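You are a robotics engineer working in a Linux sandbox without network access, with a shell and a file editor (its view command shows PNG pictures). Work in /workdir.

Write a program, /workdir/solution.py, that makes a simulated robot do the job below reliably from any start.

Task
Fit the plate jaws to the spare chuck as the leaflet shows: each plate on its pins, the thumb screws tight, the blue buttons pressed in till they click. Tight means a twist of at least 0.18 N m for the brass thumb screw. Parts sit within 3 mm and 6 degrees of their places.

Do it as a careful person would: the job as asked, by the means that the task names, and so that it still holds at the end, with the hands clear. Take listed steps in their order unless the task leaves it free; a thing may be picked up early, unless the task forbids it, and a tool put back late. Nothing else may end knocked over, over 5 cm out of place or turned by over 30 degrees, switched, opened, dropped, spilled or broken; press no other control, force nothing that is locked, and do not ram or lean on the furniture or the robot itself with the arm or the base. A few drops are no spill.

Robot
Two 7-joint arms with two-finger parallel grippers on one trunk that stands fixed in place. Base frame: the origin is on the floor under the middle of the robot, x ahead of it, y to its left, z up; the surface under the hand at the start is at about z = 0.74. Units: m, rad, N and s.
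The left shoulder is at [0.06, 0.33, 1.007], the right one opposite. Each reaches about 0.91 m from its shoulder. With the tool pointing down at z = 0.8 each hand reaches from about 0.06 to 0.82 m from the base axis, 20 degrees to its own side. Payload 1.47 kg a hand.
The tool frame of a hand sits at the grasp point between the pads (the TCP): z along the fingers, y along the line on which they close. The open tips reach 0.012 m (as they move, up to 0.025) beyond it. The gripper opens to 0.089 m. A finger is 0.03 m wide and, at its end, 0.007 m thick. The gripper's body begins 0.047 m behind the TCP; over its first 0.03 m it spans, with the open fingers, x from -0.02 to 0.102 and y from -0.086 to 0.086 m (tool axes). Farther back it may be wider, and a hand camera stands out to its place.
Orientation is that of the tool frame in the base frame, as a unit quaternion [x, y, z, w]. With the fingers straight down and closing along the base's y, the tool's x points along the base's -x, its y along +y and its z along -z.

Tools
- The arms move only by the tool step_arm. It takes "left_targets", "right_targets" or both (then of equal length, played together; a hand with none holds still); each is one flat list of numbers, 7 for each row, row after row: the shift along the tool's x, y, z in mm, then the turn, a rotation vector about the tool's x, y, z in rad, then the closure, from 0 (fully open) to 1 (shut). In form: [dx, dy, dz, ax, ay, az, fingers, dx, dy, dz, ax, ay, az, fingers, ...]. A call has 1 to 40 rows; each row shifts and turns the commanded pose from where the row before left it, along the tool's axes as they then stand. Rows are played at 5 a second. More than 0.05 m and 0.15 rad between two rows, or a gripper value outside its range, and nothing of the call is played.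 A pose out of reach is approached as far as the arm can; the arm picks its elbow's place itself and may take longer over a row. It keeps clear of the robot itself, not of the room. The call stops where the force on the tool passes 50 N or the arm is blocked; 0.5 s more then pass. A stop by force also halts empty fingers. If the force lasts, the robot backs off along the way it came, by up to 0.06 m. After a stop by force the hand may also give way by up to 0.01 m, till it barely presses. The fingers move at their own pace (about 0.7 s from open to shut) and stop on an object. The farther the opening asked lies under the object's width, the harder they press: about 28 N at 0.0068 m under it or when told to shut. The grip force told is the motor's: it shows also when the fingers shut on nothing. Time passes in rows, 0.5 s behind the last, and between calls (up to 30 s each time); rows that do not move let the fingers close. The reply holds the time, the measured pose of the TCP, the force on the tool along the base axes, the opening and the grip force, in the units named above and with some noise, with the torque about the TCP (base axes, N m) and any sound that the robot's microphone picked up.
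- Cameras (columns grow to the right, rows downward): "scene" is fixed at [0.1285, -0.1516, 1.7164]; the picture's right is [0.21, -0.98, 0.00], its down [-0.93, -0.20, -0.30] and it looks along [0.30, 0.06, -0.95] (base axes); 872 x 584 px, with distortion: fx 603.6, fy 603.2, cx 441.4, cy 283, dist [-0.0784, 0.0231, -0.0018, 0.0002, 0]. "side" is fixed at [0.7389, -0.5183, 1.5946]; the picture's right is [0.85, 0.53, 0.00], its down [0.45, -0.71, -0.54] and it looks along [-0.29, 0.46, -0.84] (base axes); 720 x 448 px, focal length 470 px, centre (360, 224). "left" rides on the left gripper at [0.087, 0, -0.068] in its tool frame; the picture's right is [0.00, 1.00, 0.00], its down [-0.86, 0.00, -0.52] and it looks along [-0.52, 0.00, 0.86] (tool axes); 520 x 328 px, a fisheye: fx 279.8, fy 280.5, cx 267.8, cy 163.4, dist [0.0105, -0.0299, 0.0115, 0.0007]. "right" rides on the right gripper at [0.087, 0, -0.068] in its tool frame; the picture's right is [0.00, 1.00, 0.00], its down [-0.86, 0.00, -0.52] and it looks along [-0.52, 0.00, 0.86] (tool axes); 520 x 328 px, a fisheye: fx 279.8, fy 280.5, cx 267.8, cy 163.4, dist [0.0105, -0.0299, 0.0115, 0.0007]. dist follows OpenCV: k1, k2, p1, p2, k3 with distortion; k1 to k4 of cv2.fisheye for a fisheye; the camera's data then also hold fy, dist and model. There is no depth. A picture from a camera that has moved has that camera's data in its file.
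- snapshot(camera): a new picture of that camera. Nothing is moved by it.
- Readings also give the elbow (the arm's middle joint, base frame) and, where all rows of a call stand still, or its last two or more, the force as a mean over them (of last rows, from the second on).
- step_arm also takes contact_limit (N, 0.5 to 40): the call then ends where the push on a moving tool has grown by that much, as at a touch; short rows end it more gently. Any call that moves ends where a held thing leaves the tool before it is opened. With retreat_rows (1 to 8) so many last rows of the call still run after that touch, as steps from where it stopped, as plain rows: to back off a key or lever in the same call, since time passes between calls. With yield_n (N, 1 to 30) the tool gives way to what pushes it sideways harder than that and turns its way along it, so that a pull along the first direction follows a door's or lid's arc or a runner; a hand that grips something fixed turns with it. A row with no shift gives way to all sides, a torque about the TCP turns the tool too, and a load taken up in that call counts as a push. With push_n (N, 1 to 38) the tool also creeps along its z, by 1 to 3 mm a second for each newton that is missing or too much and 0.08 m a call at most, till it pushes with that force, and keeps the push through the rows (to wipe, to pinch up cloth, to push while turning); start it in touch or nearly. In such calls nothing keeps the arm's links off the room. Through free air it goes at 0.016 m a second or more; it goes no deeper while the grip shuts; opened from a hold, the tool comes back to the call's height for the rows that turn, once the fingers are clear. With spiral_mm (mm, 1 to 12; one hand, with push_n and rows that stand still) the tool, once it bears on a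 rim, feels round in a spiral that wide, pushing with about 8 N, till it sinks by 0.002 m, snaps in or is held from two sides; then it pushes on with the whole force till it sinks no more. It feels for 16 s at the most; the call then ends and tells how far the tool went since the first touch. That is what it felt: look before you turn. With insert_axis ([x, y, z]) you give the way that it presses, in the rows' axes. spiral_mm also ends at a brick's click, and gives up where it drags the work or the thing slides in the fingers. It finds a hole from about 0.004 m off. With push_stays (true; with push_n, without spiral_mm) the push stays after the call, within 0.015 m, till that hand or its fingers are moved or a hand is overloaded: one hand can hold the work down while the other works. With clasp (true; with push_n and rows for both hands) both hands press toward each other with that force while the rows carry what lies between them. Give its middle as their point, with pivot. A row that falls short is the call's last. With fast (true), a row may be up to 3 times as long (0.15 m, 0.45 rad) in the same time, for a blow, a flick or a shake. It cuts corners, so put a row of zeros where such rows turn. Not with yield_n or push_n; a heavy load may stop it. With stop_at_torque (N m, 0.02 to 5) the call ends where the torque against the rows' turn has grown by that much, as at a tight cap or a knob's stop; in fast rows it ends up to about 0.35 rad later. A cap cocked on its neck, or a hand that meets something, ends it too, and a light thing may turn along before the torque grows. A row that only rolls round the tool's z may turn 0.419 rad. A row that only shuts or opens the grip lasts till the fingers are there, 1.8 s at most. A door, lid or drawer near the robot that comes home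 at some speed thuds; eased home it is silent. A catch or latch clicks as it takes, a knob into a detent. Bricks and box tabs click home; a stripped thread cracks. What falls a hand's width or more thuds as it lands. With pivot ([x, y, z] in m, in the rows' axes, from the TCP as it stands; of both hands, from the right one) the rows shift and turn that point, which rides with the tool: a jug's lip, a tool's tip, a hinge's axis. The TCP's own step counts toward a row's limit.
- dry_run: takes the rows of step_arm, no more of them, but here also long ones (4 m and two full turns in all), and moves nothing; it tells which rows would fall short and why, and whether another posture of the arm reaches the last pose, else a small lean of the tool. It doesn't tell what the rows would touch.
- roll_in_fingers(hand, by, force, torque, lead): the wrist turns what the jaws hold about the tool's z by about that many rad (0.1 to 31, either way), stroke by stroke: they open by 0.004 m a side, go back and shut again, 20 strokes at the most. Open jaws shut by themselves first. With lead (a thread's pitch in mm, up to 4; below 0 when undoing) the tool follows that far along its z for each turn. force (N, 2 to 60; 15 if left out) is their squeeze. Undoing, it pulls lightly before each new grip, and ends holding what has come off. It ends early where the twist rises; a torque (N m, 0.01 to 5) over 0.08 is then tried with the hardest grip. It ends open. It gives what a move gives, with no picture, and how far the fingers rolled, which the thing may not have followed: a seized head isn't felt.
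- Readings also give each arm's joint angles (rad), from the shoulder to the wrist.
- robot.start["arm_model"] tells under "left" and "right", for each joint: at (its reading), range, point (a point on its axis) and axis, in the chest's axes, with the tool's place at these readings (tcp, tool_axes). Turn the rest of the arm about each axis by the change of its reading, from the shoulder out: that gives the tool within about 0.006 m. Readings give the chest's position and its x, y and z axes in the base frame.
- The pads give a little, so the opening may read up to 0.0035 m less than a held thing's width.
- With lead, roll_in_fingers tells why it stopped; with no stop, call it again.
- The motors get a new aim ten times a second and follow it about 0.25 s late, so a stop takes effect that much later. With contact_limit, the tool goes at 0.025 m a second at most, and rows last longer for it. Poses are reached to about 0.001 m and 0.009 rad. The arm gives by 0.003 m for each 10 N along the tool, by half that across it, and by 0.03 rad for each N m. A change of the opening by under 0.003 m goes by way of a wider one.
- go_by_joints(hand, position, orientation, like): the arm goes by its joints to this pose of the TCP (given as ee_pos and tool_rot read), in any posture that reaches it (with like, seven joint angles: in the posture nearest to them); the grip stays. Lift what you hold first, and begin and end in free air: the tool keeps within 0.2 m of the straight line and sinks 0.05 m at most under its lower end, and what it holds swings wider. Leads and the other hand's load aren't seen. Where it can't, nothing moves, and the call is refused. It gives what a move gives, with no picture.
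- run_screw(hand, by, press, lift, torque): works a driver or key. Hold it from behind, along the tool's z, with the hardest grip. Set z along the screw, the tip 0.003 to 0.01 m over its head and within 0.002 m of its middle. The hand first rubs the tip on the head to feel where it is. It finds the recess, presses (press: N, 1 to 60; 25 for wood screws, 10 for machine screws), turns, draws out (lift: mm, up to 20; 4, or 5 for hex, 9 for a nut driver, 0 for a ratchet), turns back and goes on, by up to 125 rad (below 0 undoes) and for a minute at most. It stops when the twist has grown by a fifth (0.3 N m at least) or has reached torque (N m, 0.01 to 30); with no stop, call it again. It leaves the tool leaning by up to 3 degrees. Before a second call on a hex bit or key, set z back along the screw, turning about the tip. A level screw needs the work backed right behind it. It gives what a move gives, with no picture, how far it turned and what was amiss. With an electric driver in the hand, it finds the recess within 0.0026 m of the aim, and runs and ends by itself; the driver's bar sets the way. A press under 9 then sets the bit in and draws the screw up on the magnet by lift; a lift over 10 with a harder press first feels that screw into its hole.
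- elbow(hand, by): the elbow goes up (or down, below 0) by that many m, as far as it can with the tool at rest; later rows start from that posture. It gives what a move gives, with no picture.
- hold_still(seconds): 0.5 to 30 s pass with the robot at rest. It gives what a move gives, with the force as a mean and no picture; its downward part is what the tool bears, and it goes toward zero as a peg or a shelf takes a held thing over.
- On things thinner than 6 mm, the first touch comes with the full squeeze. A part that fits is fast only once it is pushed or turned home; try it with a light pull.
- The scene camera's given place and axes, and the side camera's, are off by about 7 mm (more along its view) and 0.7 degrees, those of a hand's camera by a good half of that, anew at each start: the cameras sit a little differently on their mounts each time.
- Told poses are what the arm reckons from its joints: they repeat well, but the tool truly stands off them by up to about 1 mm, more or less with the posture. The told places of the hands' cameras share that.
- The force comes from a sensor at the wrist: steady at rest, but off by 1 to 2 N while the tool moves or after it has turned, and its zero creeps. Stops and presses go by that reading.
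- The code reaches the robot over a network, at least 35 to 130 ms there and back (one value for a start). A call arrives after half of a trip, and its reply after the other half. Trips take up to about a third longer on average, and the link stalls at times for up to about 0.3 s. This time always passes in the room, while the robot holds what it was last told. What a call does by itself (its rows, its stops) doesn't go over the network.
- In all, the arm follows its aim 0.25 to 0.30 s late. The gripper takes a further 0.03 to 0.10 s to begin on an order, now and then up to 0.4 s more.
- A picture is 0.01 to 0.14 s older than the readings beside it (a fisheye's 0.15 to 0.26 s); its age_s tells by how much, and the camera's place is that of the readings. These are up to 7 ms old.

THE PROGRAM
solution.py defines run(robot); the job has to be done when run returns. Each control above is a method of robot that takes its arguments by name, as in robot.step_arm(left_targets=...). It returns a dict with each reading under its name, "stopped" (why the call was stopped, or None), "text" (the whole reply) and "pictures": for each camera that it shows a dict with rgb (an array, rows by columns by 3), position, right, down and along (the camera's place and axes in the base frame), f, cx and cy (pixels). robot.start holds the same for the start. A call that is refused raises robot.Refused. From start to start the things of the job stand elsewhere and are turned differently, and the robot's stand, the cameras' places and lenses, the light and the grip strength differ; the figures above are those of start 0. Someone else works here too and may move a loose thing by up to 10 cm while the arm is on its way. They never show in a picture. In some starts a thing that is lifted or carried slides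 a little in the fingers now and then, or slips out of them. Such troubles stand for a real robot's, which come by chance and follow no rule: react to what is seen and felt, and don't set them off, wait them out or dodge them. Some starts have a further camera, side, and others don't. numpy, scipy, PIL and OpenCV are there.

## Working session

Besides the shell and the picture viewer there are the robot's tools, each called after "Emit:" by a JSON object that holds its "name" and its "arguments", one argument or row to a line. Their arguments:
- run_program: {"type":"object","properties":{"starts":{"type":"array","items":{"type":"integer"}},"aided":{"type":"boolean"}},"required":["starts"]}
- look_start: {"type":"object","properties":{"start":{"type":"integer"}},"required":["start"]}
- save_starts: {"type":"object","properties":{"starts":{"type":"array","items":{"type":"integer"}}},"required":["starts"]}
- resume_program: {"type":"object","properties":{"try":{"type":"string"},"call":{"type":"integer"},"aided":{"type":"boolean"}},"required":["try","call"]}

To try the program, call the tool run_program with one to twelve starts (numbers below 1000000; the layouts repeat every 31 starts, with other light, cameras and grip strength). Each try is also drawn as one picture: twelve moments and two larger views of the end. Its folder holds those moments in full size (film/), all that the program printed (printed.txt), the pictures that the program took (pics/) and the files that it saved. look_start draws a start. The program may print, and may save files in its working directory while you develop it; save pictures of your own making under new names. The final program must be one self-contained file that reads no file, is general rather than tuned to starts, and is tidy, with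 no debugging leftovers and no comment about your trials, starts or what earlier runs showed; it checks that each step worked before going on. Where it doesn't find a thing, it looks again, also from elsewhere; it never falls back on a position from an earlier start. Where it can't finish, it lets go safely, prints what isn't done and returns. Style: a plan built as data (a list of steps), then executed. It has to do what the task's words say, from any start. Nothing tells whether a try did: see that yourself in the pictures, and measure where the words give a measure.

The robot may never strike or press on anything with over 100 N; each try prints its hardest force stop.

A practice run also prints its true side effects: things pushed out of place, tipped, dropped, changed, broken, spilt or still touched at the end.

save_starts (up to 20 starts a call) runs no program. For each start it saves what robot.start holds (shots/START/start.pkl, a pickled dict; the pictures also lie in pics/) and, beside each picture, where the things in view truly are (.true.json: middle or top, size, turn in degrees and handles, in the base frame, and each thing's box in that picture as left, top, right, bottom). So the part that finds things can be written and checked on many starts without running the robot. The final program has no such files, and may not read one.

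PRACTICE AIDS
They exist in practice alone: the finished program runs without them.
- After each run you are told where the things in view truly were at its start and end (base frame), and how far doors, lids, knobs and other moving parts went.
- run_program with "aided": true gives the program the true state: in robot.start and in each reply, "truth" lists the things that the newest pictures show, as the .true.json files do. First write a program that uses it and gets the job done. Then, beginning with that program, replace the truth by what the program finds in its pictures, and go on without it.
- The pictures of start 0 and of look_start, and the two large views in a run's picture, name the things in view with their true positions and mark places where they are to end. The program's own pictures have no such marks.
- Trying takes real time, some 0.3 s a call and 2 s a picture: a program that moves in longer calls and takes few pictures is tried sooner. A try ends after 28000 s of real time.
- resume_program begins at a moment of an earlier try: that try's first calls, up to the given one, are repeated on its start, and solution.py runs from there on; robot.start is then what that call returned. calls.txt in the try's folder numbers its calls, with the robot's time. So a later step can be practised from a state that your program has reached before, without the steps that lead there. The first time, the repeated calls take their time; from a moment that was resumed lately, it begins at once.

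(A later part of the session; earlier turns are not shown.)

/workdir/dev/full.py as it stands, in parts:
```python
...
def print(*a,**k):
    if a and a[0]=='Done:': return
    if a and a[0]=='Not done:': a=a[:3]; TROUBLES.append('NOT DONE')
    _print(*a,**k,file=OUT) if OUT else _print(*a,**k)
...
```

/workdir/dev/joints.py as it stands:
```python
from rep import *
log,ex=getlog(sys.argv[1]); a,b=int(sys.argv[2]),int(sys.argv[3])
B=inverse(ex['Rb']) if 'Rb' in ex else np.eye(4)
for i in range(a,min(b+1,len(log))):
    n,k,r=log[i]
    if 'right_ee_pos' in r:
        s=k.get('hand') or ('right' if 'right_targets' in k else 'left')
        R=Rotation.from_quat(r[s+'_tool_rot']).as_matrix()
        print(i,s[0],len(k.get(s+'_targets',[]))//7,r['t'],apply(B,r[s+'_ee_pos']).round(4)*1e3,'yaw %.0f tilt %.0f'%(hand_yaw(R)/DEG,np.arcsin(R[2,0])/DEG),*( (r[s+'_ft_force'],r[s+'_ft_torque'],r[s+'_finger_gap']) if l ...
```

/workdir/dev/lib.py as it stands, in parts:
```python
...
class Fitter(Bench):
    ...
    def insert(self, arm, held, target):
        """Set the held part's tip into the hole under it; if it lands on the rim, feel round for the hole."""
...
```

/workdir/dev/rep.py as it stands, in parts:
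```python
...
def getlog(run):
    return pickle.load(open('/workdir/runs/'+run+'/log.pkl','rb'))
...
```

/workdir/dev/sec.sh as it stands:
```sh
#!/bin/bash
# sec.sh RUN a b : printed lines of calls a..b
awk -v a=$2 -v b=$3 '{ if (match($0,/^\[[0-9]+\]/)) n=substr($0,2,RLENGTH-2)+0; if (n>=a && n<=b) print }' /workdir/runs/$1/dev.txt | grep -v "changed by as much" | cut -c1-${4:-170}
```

Emit:
{"name": "run_program", "arguments": {
  "starts": [5,11,14,1,36,42],
  "aided": true
}}

```text
start 5: the program ran to its end; ended at 223 s after 131 calls; force stops 0; side effects: jaw button on the floor; picture: runs/035_start5/film.png
truly, at the start (base frame, m): aluminium jaw plate middle [0.423, 0.123, 0.765], turned -90.0 degrees; aluminium jaw plate middle [0.571, 0.123, 0.765], turned -90.0 degrees; aluminium jaw plate middle [0.423, 0.03, 0.765], turned -90.0 degrees; aluminium jaw plate middle [0.571, 0.03, 0.765], turned -90.0 degrees; brass thumb screw middle [0.526, -0.212, 0.769], turned -77.0 degrees; brass thumb screw middle [0.576, -0.39, 0.769], turned 94.0 degrees; brass thumb screw middle [0.614, -0.189, 0.769], turned -93.0 degrees; brass thumb screw middle [0.507, -0.387, 0.769], turned -82.0 degrees; blue rubber button middle [0.329, -0.124, 0.753], turned 170.0 degrees; blue rubber button middle [0.333, -0.179, 0.753], turned -113.0 degrees; blue rubber button middle [0.37, -0.116, 0.765], turned 75.0 degrees; blue rubber button middle [0.61, -0.055, 0.765], turned -47.0 degrees; blue rubber button middle [0.327, -0.051, 0.753], turned 36.0 degrees; blue rubber button middle [0.578, -0.139, 0.765], turned 150.0 degrees; blue rubber button middle [0.623, -0.109, 0.765], turned -16.0 degrees; blue rubber button middle [0.38, -0.197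, 0.765], turned 68.0 degrees
truly, at the end (base frame, m): aluminium jaw plate middle [0.486, -0.183, 0.817], turned -90.0 degrees; aluminium jaw plate middle [0.553, -0.115, 0.817], turned 0.0 degrees; aluminium jaw plate middle [0.486, -0.047, 0.817], turned 90.0 degrees; aluminium jaw plate middle [0.368, -0.113, 0.767], turned -4.0 degrees; brass thumb screw middle [0.526, -0.212, 0.769], turned -77.0 degrees; brass thumb screw middle [0.576, -0.39, 0.769], turned 94.0 degrees; brass thumb screw middle [0.614, -0.189, 0.769], turned -93.0 degrees; brass thumb screw middle [0.507, -0.387, 0.769], turned -82.0 degrees; blue rubber button middle [-0.174, -0.31, 0.013], turned 51.0 degrees; blue rubber button middle [0.333, -0.179, 0.753], turned -113.0 degrees; blue rubber button middle [0.344, -0.114, 0.762], turned 93.0 degrees; blue rubber button middle [0.61, -0.055, 0.765], turned -47.0 degrees; blue rubber button middle [0.327, -0.051, 0.753], turned 36.0 degrees; blue rubber button middle [0.578, -0.139, 0.765], turned 150.0 degrees; blue rubber button middle [0.623, -0.109, 0.765], turned -16.0 degrees; blue rubber button middle [0.38, -0.197, 0.765], turned 68.0 degrees
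left right far near ['out' 'tilt' 'out' 'in']
[54] left out         0     -     -     -  F [0. 0. 0.]
     had [-1.7  1.1  2.9]
[71] right tilt       1     4     -     -  F [ 0.2  0.  -0.1]
     had [-3.3 -2.   1.1]
[88] far out          1     4     0     -  F [ 0.1 -0.2 -0.1]
     had [-4.2  2.   1.4]
[103]        HEARD thud, thud
[105] near in          2     4     1     -  F [ 0.2 -0.1  0.1]
     had [ 4.1 -0.6  0.4]
[107] over             2     4     1     -  F [ 0.2  0.2 -2.2]
[109]       row 12 (left hand): the force on the tool changed by as much as was asked 
[109] tap 3            2     4     1     -  F [-0.2  0.1  0.5]
[111]       row 12 (left hand): the force on the tool changed by as much as was asked 
[111] tap 3            2     4     1     -  F [-0.2  0.3  0.5]
[113]       row 5 (left hand): the force on the tool changed by as much as was asked 
[113] tap 12           2     5     1     -  F [ 0.1 -0.1  0.5]
[115] tap 12           2     5     1     -  F [-2.8  3.1 10.5]
[117] tap 30           2     5     1     -  F [-2.7  3.  10.6]
top 56.830231305067144
[119]       row 9 (left hand): the force on the tool changed by as much as was asked 
[119] side 3 13        2     5     1     -  F [ 0.2 -0.8 -0.2]
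[121]       row 9 (left hand): the force on the tool changed by as much as was asked 
[121] side 3 14        2     5     1     -  F [0.1 0.7 0. ]
[123]       row 12 (left hand): the force on the tool changed by as much as was asked 
[123] side 6 17        2     5     1     -  F [0.3 1.7 2.6]
[125]       row 3 (left hand): the force on the tool changed by as much as was asked 
[125] side 6 4         2     5     1     -  F [-0.4 -0.2  1.1]
[128] spiral           3     5     2     -  F [-4.9 -2.4  8.6]
[131] end              3     5     2     -  F [ 0.  -0.1  0.2]
calls 132 real 371

start 11: the program ran to its end; ended at 202 s after 117 calls; force stops 0; side effects: none; picture: runs/035_start11/film.png
truly, at the start (base frame, m): aluminium jaw plate middle [0.323, 0.223, 0.765], turned -90.0 degrees; aluminium jaw plate middle [0.471, 0.223, 0.765], turned -90.0 degrees; aluminium jaw plate middle [0.323, 0.13, 0.765], turned -90.0 degrees; aluminium jaw plate middle [0.471, 0.13, 0.765], turned -90.0 degrees; brass thumb screw middle [0.248, -0.172, 0.769], turned -145.0 degrees; brass thumb screw middle [0.239, -0.253, 0.757], turned -101.0 degrees; brass thumb screw middle [0.447, -0.263, 0.774], turned 123.0 degrees; brass thumb screw middle [0.293, -0.294, 0.769], turned 59.0 degrees; blue rubber button middle [0.25, 0.069, 0.765], turned 48.0 degrees; blue rubber button middle [0.536, -0.146, 0.765], turned -83.0 degrees; blue rubber button middle [0.385, -0.292, 0.765], turned 145.0 degrees; blue rubber button middle [0.236, 0.005, 0.753], turned 127.0 degrees; blue rubber button middle [0.262, -0.104, 0.765], turned 143.0 degrees; blue rubber button middle [0.519, -0.023, 0.765], turned 173.0 degrees; blue rubber button middle [0.495, -0.27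, 0.765], turned 106.0 degrees; blue rubber button middle [0.337, 0.077, 0.765], turned -76.0 degrees
truly, at the end (base frame, m): aluminium jaw plate middle [0.385, -0.082, 0.817], turned -90.0 degrees; aluminium jaw plate middle [0.453, -0.015, 0.817], turned 0.0 degrees; aluminium jaw plate middle [0.323, 0.13, 0.765], turned -90.0 degrees; aluminium jaw plate middle [0.385, 0.053, 0.817], turned 90.0 degrees; brass thumb screw middle [0.248, -0.172, 0.769], turned -145.0 degrees; brass thumb screw middle [0.239, -0.253, 0.757], turned -101.0 degrees; brass thumb screw middle [0.447, -0.264, 0.774], turned 123.0 degrees; brass thumb screw middle [0.293, -0.294, 0.769], turned 59.0 degrees; blue rubber button middle [0.25, 0.069, 0.765], turned 48.0 degrees; blue rubber button middle [0.536, -0.146, 0.765], turned -83.0 degrees; blue rubber button middle [0.385, -0.292, 0.765], turned 145.0 degrees; blue rubber button middle [0.236, 0.005, 0.753], turned 127.0 degrees; blue rubber button middle [0.262, -0.104, 0.765], turned 143.0 degrees; blue rubber button middle [0.519, -0.023, 0.765], turned 173.0 degrees; blue rubber button middle [0.495, -0.27, 0.765], turned 106.0 degrees; blue rubber button middle [0.337, 0.077, 0.765], turned -76.0 degrees
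left right far near ['out' 'in' 'out' 'tilt']
[48]       row 9 (left hand): the force on the tool changed by as much as was asked 
[54] left out         0     -     -     -  F [ 0.4 -0.   0.7]
     had [-2.3  0.9  2.3]
[71] right in         1     0     -     -  F [-0.1 -0.  -0. ]
     had [ 4.5 -0.8  1.5]
[90] far out          1     0     0     -  F [ 0.1 -0.2  0.2]
     had [-4.4  1.   3.5]
near no plate can be gripped
[93] over             1     0     0     -  F [0.6 0.  0.1]
[95]       row 13 (left hand): the force on the tool changed by as much as was asked 
[95] tap 3            1     0     0     -  F [-0.2  0.2  0.2]
[97]       row 13 (left hand): the force on the tool changed by as much as was asked 
[97] tap 3            1     0     1     -  F [ 0.2 -0.2  0.2]
[99]       row 5 (left hand): the force on the tool changed by as much as was asked 
[99] tap 12           1     0     1     -  F [-0.   0.7  0.9]
[101]       row 5 (left hand): the force on the tool changed by as much as was asked 
[101] tap 12           1     0     1     -  F [-0.3  0.5  1.3]
[103] tap 30           1     0     1     -  F [-5.   5.3 14.8]
top 56.585116658540045
[105]       row 9 (left hand): the force on the tool changed by as much as was asked 
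[105] side 3 14        1     0     1     -  F [ 0.3 -0.9  0.2]
[107]       row 9 (left hand): the force on the tool changed by as much as was asked 
[107] side 3 14        2     0     1     -  F [0.1 0.6 0. ]
[109]       row 16 (left hand): the force on the tool changed by as much as was asked 
[109] side 6 24        2     0     1     -  F [-0.2 -1.3  1.8]
[111]       row 4 (left hand): the force on the tool changed by as much as was asked 
[111] side 6 3         2     0     1     -  F [ 0.3 -0.4  0.5]
[114] spiral           2     0     2     -  F [2.5 2.  8.2]
[117] end              2     0     2     -  F [ 0.3  0.  -0.1]
calls 118 real 311

start 14: the program ran to its end; ended at 226 s after 131 calls; force stops 0; side effects: none; picture: runs/035_start14/film.png
truly, at the start (base frame, m): aluminium jaw plate middle [0.523, 0.223, 0.765], turned -90.0 degrees; aluminium jaw plate middle [0.671, 0.223, 0.765], turned -90.0 degrees; aluminium jaw plate middle [0.523, 0.13, 0.765], turned -90.0 degrees; aluminium jaw plate middle [0.671, 0.13, 0.765], turned -90.0 degrees; brass thumb screw middle [0.732, -0.063, 0.769], turned 36.0 degrees; brass thumb screw middle [0.609, -0.302, 0.757], turned 39.0 degrees; brass thumb screw middle [0.432, -0.189, 0.757], turned -55.0 degrees; brass thumb screw middle [0.71, -0.116, 0.769], turned -70.0 degrees; blue rubber button middle [0.665, -0.107, 0.765], turned 178.0 degrees; blue rubber button middle [0.508, -0.29, 0.765], turned 62.0 degrees; blue rubber button middle [0.485, -0.254, 0.77], turned -90.0 degrees; blue rubber button middle [0.727, -0.001, 0.765], turned -10.0 degrees; blue rubber button middle [0.589, -0.202, 0.77], turned 38.0 degrees; blue rubber button middle [0.457, -0.061, 0.765], turned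 -61.0 degrees; blue rubber button middle [0.421, -0.133, 0.749], turned 118.0 degrees; blue rubber button middle [0.488, -0.006, 0.765], turned 11.0 degrees
truly, at the end (base frame, m): aluminium jaw plate middle [0.585, -0.083, 0.817], turned -90.0 degrees; aluminium jaw plate middle [0.653, -0.015, 0.817], turned 0.0 degrees; aluminium jaw plate middle [0.586, 0.052, 0.817], turned 90.0 degrees; aluminium jaw plate middle [0.517, -0.015, 0.817], turned 180.0 degrees; brass thumb screw middle [0.732, -0.063, 0.769], turned 36.0 degrees; brass thumb screw middle [0.609, -0.302, 0.757], turned 39.0 degrees; brass thumb screw middle [0.432, -0.189, 0.757], turned -55.0 degrees; brass thumb screw middle [0.71, -0.116, 0.769], turned -70.0 degrees; blue rubber button middle [0.665, -0.107, 0.765], turned 178.0 degrees; blue rubber button middle [0.508, -0.29, 0.765], turned 62.0 degrees; blue rubber button middle [0.485, -0.254, 0.77], turned -90.0 degrees; blue rubber button middle [0.727, -0.001, 0.765], turned -10.0 degrees; blue rubber button middle [0.589, -0.202, 0.77], turned 38.0 degrees; blue rubber button middle [0.457, -0.061, 0.765], turned -61.0 degrees; blue rubber button middle [0.421, -0.133, 0.749], turned 118.0 degrees; blue rubber button middle [0.488, -0.006, 0.765], turned 11.0 degrees
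left right far near ['in' 'out' 'tilt' 'out']
[50] left in          0     -     -     -  F [-0.1 -0.1 -0.2]
     had [4.5 4.2 4.6]
[67] right out        0     1     -     -  F [-0.2 -0.  -0. ]
     had [-3.1 -1.5  1. ]
[84] far tilt         0     1     7     -  F [-0.   0.3 -0.1]
     had [ 0.   0.1 -0.5]
[95]       row 7 (left hand): the force on the tool changed by as much as was asked 
[105] near out         0     1     7     0  F [0.2 0.1 0.1]
     had [-2.1 -1.1  1. ]
[107] over             0     1     7     0  F [-0.4  0.6 -0.3]
[109]       row 16 (left hand): the force on the tool changed by as much as was asked 
[109] tap 3            0     2     7     0  F [0.2 0.2 0.4]
[111]       row 14 (left hand): the force on the tool changed by as much as was asked 
[111] tap 3            0     2     7     0  F [-0.2  0.2  0.8]
[113] tap 12           0     2     7     0  F [-3.7  2.8  9.5]
[115] tap 12           0     2     7     0  F [-2.9  1.4  9.1]
[117] tap 30           0     2     7     1  F [-2.7  1.5  9. ]
top 56.062423403019146
[119]       row 9 (left hand): the force on the tool changed by as much as was asked 
[119] side 3 13        0     2     7     1  F [ 0.4 -0.9 -0.2]
[121]       row 10 (left hand): the force on the tool changed by as much as was asked 
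[121] side 3 14        0     2     8     1  F [0.3 0.5 0. ]
[123]       row 11 (left hand): the force on the tool changed by as much as was asked 
[123] side 6 13        0     2     8     1  F [ 0.2 -1.  -0.4]
[125]       row 12 (left hand): the force on the tool changed by as much as was asked 
[125] side 6 18        0     2     8     1  F [ 0.2 -1.2  2.1]
[128] spiral           0     3     8     2  F [ 3.  -0.2  7.8]
[131] end              0     3     8     2  F [-0.3  0.2 -0. ]
calls 132 real 389

start 1: the program ran to its end; ended at 234 s after 134 calls; force stops 0; side effects: none; picture: runs/035_start1/film.png
truly, at the start (base frame, m): aluminium jaw plate middle [0.373, 0.273, 0.765], turned -90.0 degrees; aluminium jaw plate middle [0.521, 0.273, 0.765], turned -90.0 degrees; aluminium jaw plate middle [0.373, 0.18, 0.765], turned -90.0 degrees; aluminium jaw plate middle [0.521, 0.18, 0.765], turned -90.0 degrees; brass thumb screw middle [0.276, 0.067, 0.757], turned 0.0 degrees; brass thumb screw middle [0.281, -0.063, 0.757], turned -148.0 degrees; brass thumb screw middle [0.334, 0.045, 0.769], turned 67.0 degrees; brass thumb screw middle [0.499, -0.236, 0.769], turned -134.0 degrees; blue rubber button middle [0.574, 0.122, 0.765], turned 15.0 degrees; blue rubber button middle [0.341, -0.021, 0.765], turned 149.0 degrees; blue rubber button middle [0.33, -0.256, 0.753], turned -71.0 degrees; blue rubber button middle [0.513, -0.074, 0.765], turned 120.0 degrees; blue rubber button middle [0.284, -0.155, 0.753], turned -164.0 degrees; blue rubber button middle [0.555, -0.02, 0.765], turned 100.0 degrees; blue rubber button middle [0.445, -0.26, 0.749], turned 179.0 degrees; blue rubber button middle [0.576, -0.221, 0.765], turned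 -130.0 degrees
truly, at the end (base frame, m): aluminium jaw plate middle [0.435, -0.033, 0.817], turned -91.0 degrees; aluminium jaw plate middle [0.503, 0.035, 0.817], turned 0.0 degrees; aluminium jaw plate middle [0.436, 0.103, 0.817], turned 90.0 degrees; aluminium jaw plate middle [0.368, 0.035, 0.817], turned -180.0 degrees; brass thumb screw middle [0.276, 0.067, 0.757], turned 0.0 degrees; brass thumb screw middle [0.281, -0.063, 0.757], turned -148.0 degrees; brass thumb screw middle [0.334, 0.045, 0.769], turned 67.0 degrees; brass thumb screw middle [0.499, -0.236, 0.769], turned -134.0 degrees; blue rubber button middle [0.574, 0.122, 0.765], turned 15.0 degrees; blue rubber button middle [0.341, -0.021, 0.765], turned 149.0 degrees; blue rubber button middle [0.33, -0.256, 0.753], turned -71.0 degrees; blue rubber button middle [0.513, -0.074, 0.765], turned 120.0 degrees; blue rubber button middle [0.284, -0.155, 0.753], turned -164.0 degrees; blue rubber button middle [0.555, -0.02, 0.765], turned 100.0 degrees; blue rubber button middle [0.445, -0.26, 0.749], turned 179.0 degrees; blue rubber button middle [0.576, -0.221, 0.765], turned -130.0 degrees
left right far near ['out' 'tilt' 'out' 'in']
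[47]       row 9 (left hand): the force on the tool changed by as much as was asked 
[53] left out         0     -     -     -  F [-0.3 -0.3  0.3]
     had [-1.4  2.6  3.2]
[70] right tilt       1     5     -     -  F [ 0.2 -0.1 -0.1]
     had [-0.1  1.2  2.2]
[87] far out          1     5     1     -  F [ 0.1 -0.  -0.4]
     had [-6.4  1.2  3.8]
[98]       row 6 (left hand): the force on the tool changed by as much as was asked 
[102]       row 9 (left hand): the force on the tool changed by as much as was asked 
[108] near in          2     5     1     0  F [ 0.2 -0.   0. ]
     had [ 6.6 -1.6  4.3]
[110] over             2     5     1     0  F [-0.1  0.2 -0. ]
[112]       row 13 (left hand): the force on the tool changed by as much as was asked 
[112] tap 3            2     5     1     0  F [-0.1  0.   0.2]
[114]       row 12 (left hand): the force on the tool changed by as much as was asked 
[114] tap 3            2     5     1     0  F [-0.2 -0.3  0.5]
[116]       row 5 (left hand): the force on the tool changed by as much as was asked 
[116] tap 12           2     5     1     0  F [0.1 0.2 0.3]
[118]       row 5 (left hand): the force on the tool changed by as much as was asked 
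[118] tap 12           2     5     1     0  F [0.2 0.3 1.1]
[120] tap 30           2     5     1     0  F [-4.7  4.1 13.4]
top 56.57348831031306
[122]       row 10 (left hand): the force on the tool changed by as much as was asked 
[122] side 3 13        2     5     1     0  F [ 0.1 -0.6 -0.5]
[124]       row 10 (left hand): the force on the tool changed by as much as was asked 
[124] side 3 14        2     5     2     0  F [ 0.2  0.5 -0.1]
[126]       row 10 (left hand): the force on the tool changed by as much as was asked 
[126] side 6 13        2     5     2     0  F [ 0.5 -1.  -0.1]
[128]       row 11 (left hand): the force on the tool changed by as much as was asked 
[128] side 6 14        2     5     2     0  F [-0.1  0.8  0.2]
[131] spiral           3     5     2     0  F [-5.3  0.1 10.2]
[134] end              3     5     2     0  F [-0.1  0.2 -0. ]
calls 135 real 376

start 36: the program ran to its end; ended at 6 s after 3 calls; force stops 0; side effects: none; picture: runs/035_start36/film.png
truly, at the start (base frame, m): aluminium jaw plate middle [0.423, 0.123, 0.765], turned -90.0 degrees; aluminium jaw plate middle [0.571, 0.123, 0.765], turned -90.0 degrees; aluminium jaw plate middle [0.423, 0.03, 0.765], turned -90.0 degrees; aluminium jaw plate middle [0.571, 0.03, 0.765], turned -90.0 degrees; brass thumb screw middle [0.526, -0.212, 0.769], turned -77.0 degrees; brass thumb screw middle [0.576, -0.39, 0.769], turned 94.0 degrees; brass thumb screw middle [0.614, -0.189, 0.769], turned -93.0 degrees; brass thumb screw middle [0.507, -0.387, 0.769], turned -82.0 degrees; blue rubber button middle [0.329, -0.124, 0.753], turned 170.0 degrees; blue rubber button middle [0.333, -0.179, 0.753], turned -113.0 degrees; blue rubber button middle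 [0.37, -0.116, 0.765], turned 75.0 degrees; blue rubber button middle [0.61, -0.055, 0.765], turned -47.0 degrees; blue rubber button middle [0.327, -0.051, 0.753], turned 36.0 degrees; blue rubber button middle [0.578, -0.139, 0.765], turned 150.0 degrees; blue rubber button middle [0.623, -0.109, 0.765], turned -16.0 degrees; blue rubber button middle [0.38, -0.197, 0.765], turned 68.0 degrees
truly, at the end (base frame, m): aluminium jaw plate middle [0.423, 0.123, 0.765], turned -90.0 degrees; aluminium jaw plate middle [0.571, 0.123, 0.765], turned -90.0 degrees; aluminium jaw plate middle [0.423, 0.03, 0.765], turned -90.0 degrees; aluminium jaw plate middle [0.571, 0.03, 0.765], turned -90.0 degrees; brass thumb screw middle [0.526, -0.212, 0.769], turned -77.0 degrees; brass thumb screw middle [0.576, -0.39, 0.769], turned 94.0 degrees; brass thumb screw middle [0.614, -0.189, 0.769], turned -93.0 degrees; brass thumb screw middle [0.507, -0.387, 0.769], turned -82.0 degrees; blue rubber button middle [0.329, -0.124, 0.753], turned 170.0 degrees; blue rubber button middle [0.333, -0.179, 0.753], turned -113.0 degrees; blue rubber button middle [0.37, -0.116, 0.765], turned 75.0 degrees; blue rubber button middle [0.61, -0.055, 0.765], turned -47.0 degrees; blue rubber button middle [0.327, -0.051, 0.753], turned 36.0 degrees; blue rubber button middle [0.578, -0.139, 0.765], turned 150.0 degrees; blue rubber button middle [0.623, -0.109, 0.765], turned -16.0 degrees; blue rubber button middle [0.38, -0.197, 0.765], turned 68.0 degrees
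Traceback (most recent call last):
  File "solution.py", line 2025, in run
    try: fn(r)
         ~~^^^
  File "solution.py", line 2068, in run
    f=X(robot); f.find_the_board(); f.survey()
                                    ~~~~~~~~^^
  File "solution.py", line 1482, in survey
    own = list(self.look_over(arm, SURVEYS[arm.side]))
  File "solution.py", line 1459, in look_over
    self.travel(arm, T)
    ~~~~~~~~~~~^^^^^^^^
  File "solution.py", line 1422, in travel
    self.go_over(arm, goal, load)
    ~~~~~~~~~~~~^^^^^^^^^^^^^^^^^
  File "solution.py", line 1438, in go_over
    return arm.fly(*corners, goal, stride=(30 if len(load) else 42) * MM)
           ~~~~~~~^^^^^^^^^^^^^^^^^^^^^^^^^^^^^^^^^^^^^^^^^^^^^^^^^^^^^^^
  File "solution.py", line 616, in fly
    raise Trouble(f"the {self.side} arm falls short of a pose")
<run_path>.Trouble: the right arm falls short of a pose

calls 4 real 7

start 42: the program ran to its end; ended at 203 s after 118 calls; force stops 0; side effects: none; picture: runs/035_start42/film.png
truly, at the start (base frame, m): aluminium jaw plate middle [0.323, 0.223, 0.765], turned -90.0 degrees; aluminium jaw plate middle [0.471, 0.223, 0.765], turned -90.0 degrees; aluminium jaw plate middle [0.323, 0.13, 0.765], turned -90.0 degrees; aluminium jaw plate middle [0.471, 0.13, 0.765], turned -90.0 degrees; brass thumb screw middle [0.248, -0.172, 0.769], turned -145.0 degrees; brass thumb screw middle [0.239, -0.253, 0.757], turned -101.0 degrees; brass thumb screw middle [0.447, -0.263, 0.774], turned 123.0 degrees; brass thumb screw middle [0.293, -0.294, 0.769], turned 59.0 degrees; blue rubber button middle [0.25, 0.069, 0.765], turned 48.0 degrees; blue rubber button middle [0.536, -0.146, 0.765], turned -83.0 degrees; blue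 rubber button middle [0.385, -0.292, 0.765], turned 145.0 degrees; blue rubber button middle [0.236, 0.005, 0.753], turned 127.0 degrees; blue rubber button middle [0.262, -0.104, 0.765], turned 143.0 degrees; blue rubber button middle [0.519, -0.023, 0.765], turned 173.0 degrees; blue rubber button middle [0.495, -0.27, 0.765], turned 106.0 degrees; blue rubber button middle [0.337, 0.077, 0.765], turned -76.0 degrees
truly, at the end (base frame, m): aluminium jaw plate middle [0.385, -0.083, 0.817], turned -90.0 degrees; aluminium jaw plate middle [0.453, -0.015, 0.817], turned 0.0 degrees; aluminium jaw plate middle [0.323, 0.13, 0.765], turned -90.0 degrees; aluminium jaw plate middle [0.385, 0.052, 0.817], turned 90.0 degrees; brass thumb screw middle [0.248, -0.172, 0.769], turned -145.0 degrees; brass thumb screw middle [0.239, -0.253, 0.757], turned -101.0 degrees; brass thumb screw middle [0.447, -0.264, 0.774], turned 123.0 degrees; brass thumb screw middle [0.293, -0.294, 0.769], turned 59.0 degrees; blue rubber button middle [0.25, 0.069, 0.765], turned 48.0 degrees; blue rubber button middle [0.536, -0.146, 0.765], turned -83.0 degrees; blue rubber button middle [0.385, -0.292, 0.765], turned 145.0 degrees; blue rubber button middle [0.236, 0.005, 0.753], turned 127.0 degrees; blue rubber button middle [0.262, -0.104, 0.765], turned 143.0 degrees; blue rubber button middle [0.519, -0.023, 0.765], turned 173.0 degrees; blue rubber button middle [0.495, -0.27, 0.765], turned 106.0 degrees; blue rubber button middle [0.337, 0.077, 0.765], turned -76.0 degrees
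left right far near ['in' 'out' 'tilt' 'out']
[49]       row 9 (left hand): the force on the tool changed by as much as was asked 
[55] left in          0     -     -     -  F [-0.4  0.2 -0. ]
     had [6.2 1.9 5.5]
[72] right out        0     0     -     -  F [-0.1  0.3  0.1]
     had [-5.5 -2.2  3.6]
[85]       row 9 (left hand): the force on the tool changed by as much as was asked 
[91] far tilt         0     1     4     -  F [ 0.1 -0.1  0.3]
     had [-2.1  1.7  1. ]
near no plate can be gripped
[94] over             0     1     4     -  F [ 0.4 -0.4 -0.3]
[96]       row 13 (left hand): the force on the tool changed by as much as was asked 
[96] tap 3            0     1     4     -  F [-0.2  0.3  0.3]
[98]       row 14 (left hand): the force on the tool changed by as much as was asked 
[98] tap 3            0     1     4     -  F [0.2 0.4 0.7]
[100]       row 5 (left hand): the force on the tool changed by as much as was asked 
[100] tap 12           0     1     5     -  F [0.5 0.2 0.2]
[102]       row 5 (left hand): the force on the tool changed by as much as was asked 
[102] tap 12           0     1     5     -  F [-0.4  0.6  1.9]
[104] tap 30           0     1     5     -  F [-5.3  5.9 14.1]
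top 56.28186389513734
[106]       row 10 (left hand): the force on the tool changed by as much as was asked 
[106] side 3 13        0     1     5     -  F [ 0.  -0.9 -0.2]
[108]       row 9 (left hand): the force on the tool changed by as much as was asked 
[108] side 3 14        0     1     5     -  F [-0.3  0.5 -0. ]
[110]       row 10 (left hand): the force on the tool changed by as much as was asked 
[110] side 6 14        0     1     5     -  F [ 0.1 -1.3 -0.9]
[112]       row 10 (left hand): the force on the tool changed by as much as was asked 
[112] side 6 14        0     1     5     -  F [0.1 0.4 0. ]
[115] spiral           0     2     5     -  F [2.  2.1 6.1]
[118] end              0     2     5     -  F [-0.1  0.3 -0.2]
calls 119 real 319
```

```bash
cd /workdir
python - <<'EOF'
import sys; sys.path.insert(0,'/workdir/dev')
from rep import *
log,ex=getlog('035_start36')
for n,k,r in log:
    print(n,len(k.get('right_targets',[]))//7,r['t'],r['right_ee_pos'],r['right_tool_rot'],r['right_joint angles'],r['right_elbow'],r['stopped'])
print(log[2][2]['text'][:900])
for s in (5,11,14,0,1,38): print(getlog('034_start%d'%s)[0][0][2]['right_joint angles'],getlog('034_start%d'%s)[0][0][2]['right_ee_pos'])
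EOF
dev/sec.sh 034_start11 342 362; dev/sec.sh 034_start14 404 418;  python dev/joints.py 034_start11 348 354 f | cut -c1-200
```

```text
start 0 0.0 [0.5603, -0.3452, 1.04] [0.0, 1.0, 0.0, 0.0] [1.852, -0.628, -1.492, 1.707, -0.628, 1.506, -2.717] [0.1571, -0.478, 1.2461] None
go_by_joints 0 3.2 [0.5604, -0.3451, 1.04] [-0.001, 1.0, 0.0, 0.0] [1.854, -0.628, -1.492, 1.707, -0.628, 1.506, -2.717] [0.1571, -0.478, 1.2461] None
step_arm 38 5.6 [0.5507, -0.3486, 1.0232] [-0.367, 0.93, -0.011, -0.03] [2.344, -1.625, -0.771, 1.642, -1.566, 2.436, -3.067] [0.2919, -0.5151, 1.0291] None
step_arm 32 6.4 [0.5506, -0.3486, 1.0234] [-0.367, 0.93, -0.012, -0.032] [2.344, -1.621, -0.773, 1.641, -1.566, 2.438, -3.067] [0.2919, -0.5149, 1.03] None
t: 5.6
left_ee_pos: [0.4003, 0.4505, 1.0304]
left_tool_rot: [1.0, 0.001, 0.0, 0.002]
left_ft_force: [4.5, 0.6, 0.4]
left_ft_torque: [-0.07, 0.65, 0.02]
left_finger_gap: 0.0889
left_gripper_force: 0.0
left_joint angles: [-0.333, -0.4, -0.009, 2.25, 0.0, 1.292, -0.339]
left_elbow: [-0.002, 0.309, 1.297]
right_ee_pos: [0.5507, -0.3486, 1.0232]
right_tool_rot: [-0.367, 0.93, -0.011, -0.03]
right_ft_force: [0.5, 0.1, -0.2]
right_ft_torque: [-0.02, 0.06, 0.02]
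right_finger_gap: 0.0889
right_gripper_force: 0.1
right_joint angles: [2.344, -1.625, -0.771, 1.642, -1.566, 2.436, -3.067]
right_elbow: [0.2919, -0.5151, 1.0291]
right hand out of reach, approached as far as the arm can: row 7 (row 7: joint 7 at its end (1 is at the shoulder); short by 0.003 m and 0.122 rad)
right joints allow a turn about the tool's z of: [6.109, 0.0]
chest position: [0.0001, -0.0002, 1.007]
chest axes: [[1.0, 0.0001, 
[1.374, -0.609, -0.77, 2.065, -0.408, 1.543, -2.429] [0.407, -0.2191, 1.0839]
[1.386, -0.609, -0.831, 2.196, -0.443, 1.401, -2.407] [0.4116, -0.2133, 1.0326]
[1.328, -0.695, -0.733, 2.105, -0.445, 1.588, -2.426] [0.3936, -0.2434, 1.0865]
[1.082, -0.726, -0.766, 2.248, -0.48, 1.473, -2.634] [0.4019, -0.3186, 1.0401]
[1.447, -0.391, -0.888, 2.136, -0.314, 1.274, -2.45] [0.4334, -0.1626, 1.014]
[0.822, -0.314, -0.175, 2.054, -0.054, 1.398, -2.477] [0.377, -0.1063, 1.0722]
[343]     confirm bu ok share 0.80 shift [-0.47 -0.93 -0.11] ang 7.5
[344]     feel 5N left 0.5 F [-0.   0.2 -0.1] gap 28.7
[345]     grasp gap 20.0 force 27.6 stray 0.2
[346]     feel 10N left 0.9 F [0.2 0.  0. ] gap 20.0
[348]     in hand share 0.82 shift [-0.67  0.47  0.13] ang 6.4 tip [1.22 0.47 0.03]
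[350]     feel 3N left 6.9 F [-0.1  0.1 -0.1] gap 20.0
[351]       row 2 (right hand): it sank and bears again, or is held from two sides 
[352]     feel 10N left 12.0 F [-0.5 -0.3  1.4] gap 20.0
[353]     feel 18N left 11.9 F [-0.9 -0.9  2.2] gap 20.0
[354]     feel 3N left 0.8 F [ 0.1 -0.3 -0.4] gap 20.0
[354] TROUBLE press button 1 into the far plate: the button did not click t 736
[356]     feel 10N left 0.3 F [0.2 0.3 0.2] gap 20.0
[358]     feel 4N left 0.5 F [0.2 0.3 0.3] gap 20.0
[362]     chuck [-0.47 -0.3 ] yaw -3.84
[362]   inspect True
[405]     confirm bu ok share 0.91 shift [-1.01  0.21 -0.05] ang 7.1
[406]     feel 5N left 1.0 F [-0.4  0.1  0.1] gap 29.3
[407]     grasp gap 20.0 force 27.9 stray 0.1
[408]     feel 10N left 1.0 F [ 0.  -0.1 -0.2] gap 20.0
[410]     in hand share 0.82 shift [-0.52  0.54 -0.12] ang 6.4 tip [ 1.38  0.54 -0.23]
[412]     feel 3N left 6.8 F [ 0.2 -0.1  0.2] gap 20.0
[413]       row 2 (right hand): it sank and bears again, or is held from two sides 
[414]     feel 10N left 12.0 F [-0.7 -1.   1. ] gap 20.0
[415]     feel 18N left 12.0 F [-0.9 -0.7  1.9] gap 20.0
[416]     feel 3N left 1.2 F [-0.6 -0.8 -0.1] gap 20.0
[416] TROUBLE press button 2 into the right plate: the button did not click t 854
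[418]     feel 10N left 1.5 F [ 0.1  0.1 -0.1] gap 20.0
349 r 3 726.9 [ 72.5 -41.8 124.4] yaw 75 tilt -6 [0.2, -0.2, 0.2] [0.05, 0.02, -0.01] 0.02  
350 r 4 728.1 [ 72.7 -41.6 117.1] yaw 75 tilt -6 [-0.1, 0.1, -0.1] [-0.01, -0.02, 0.01] 0.02  4 (right hand): the force on the tool changed by as much as  
351 r 2 730.5 [ 72.1 -41.8 110.9] yaw 75 tilt -6 [-0.3, 0.2, 1.2] [0.0, 0.02, 0.01] 0.02  2 (right hand): it sank and bears again, or is held from two 
352 r 7 731.9 [ 72.3 -41.7 110.9] yaw 75 tilt -6 [-0.5, -0.3, 1.4] [0.02, -0.02, 0.0] 0.02  4 (right hand): the force on the tool changed by as much as  
353 r 7 733.7 [ 72.5 -41.5 110.8] yaw 75 tilt -6 [-0.9, -0.9, 2.2] [0.0, 0.05, 0.0] 0.02  6 (right hand): the force on the tool changed by as much as  
354 r 7 735.7 [ 72.1 -41.4 116.1] yaw 75 tilt -6 [0.1, -0.3, -0.4] [0.04, 0.01, 0.01] 0.02  
```

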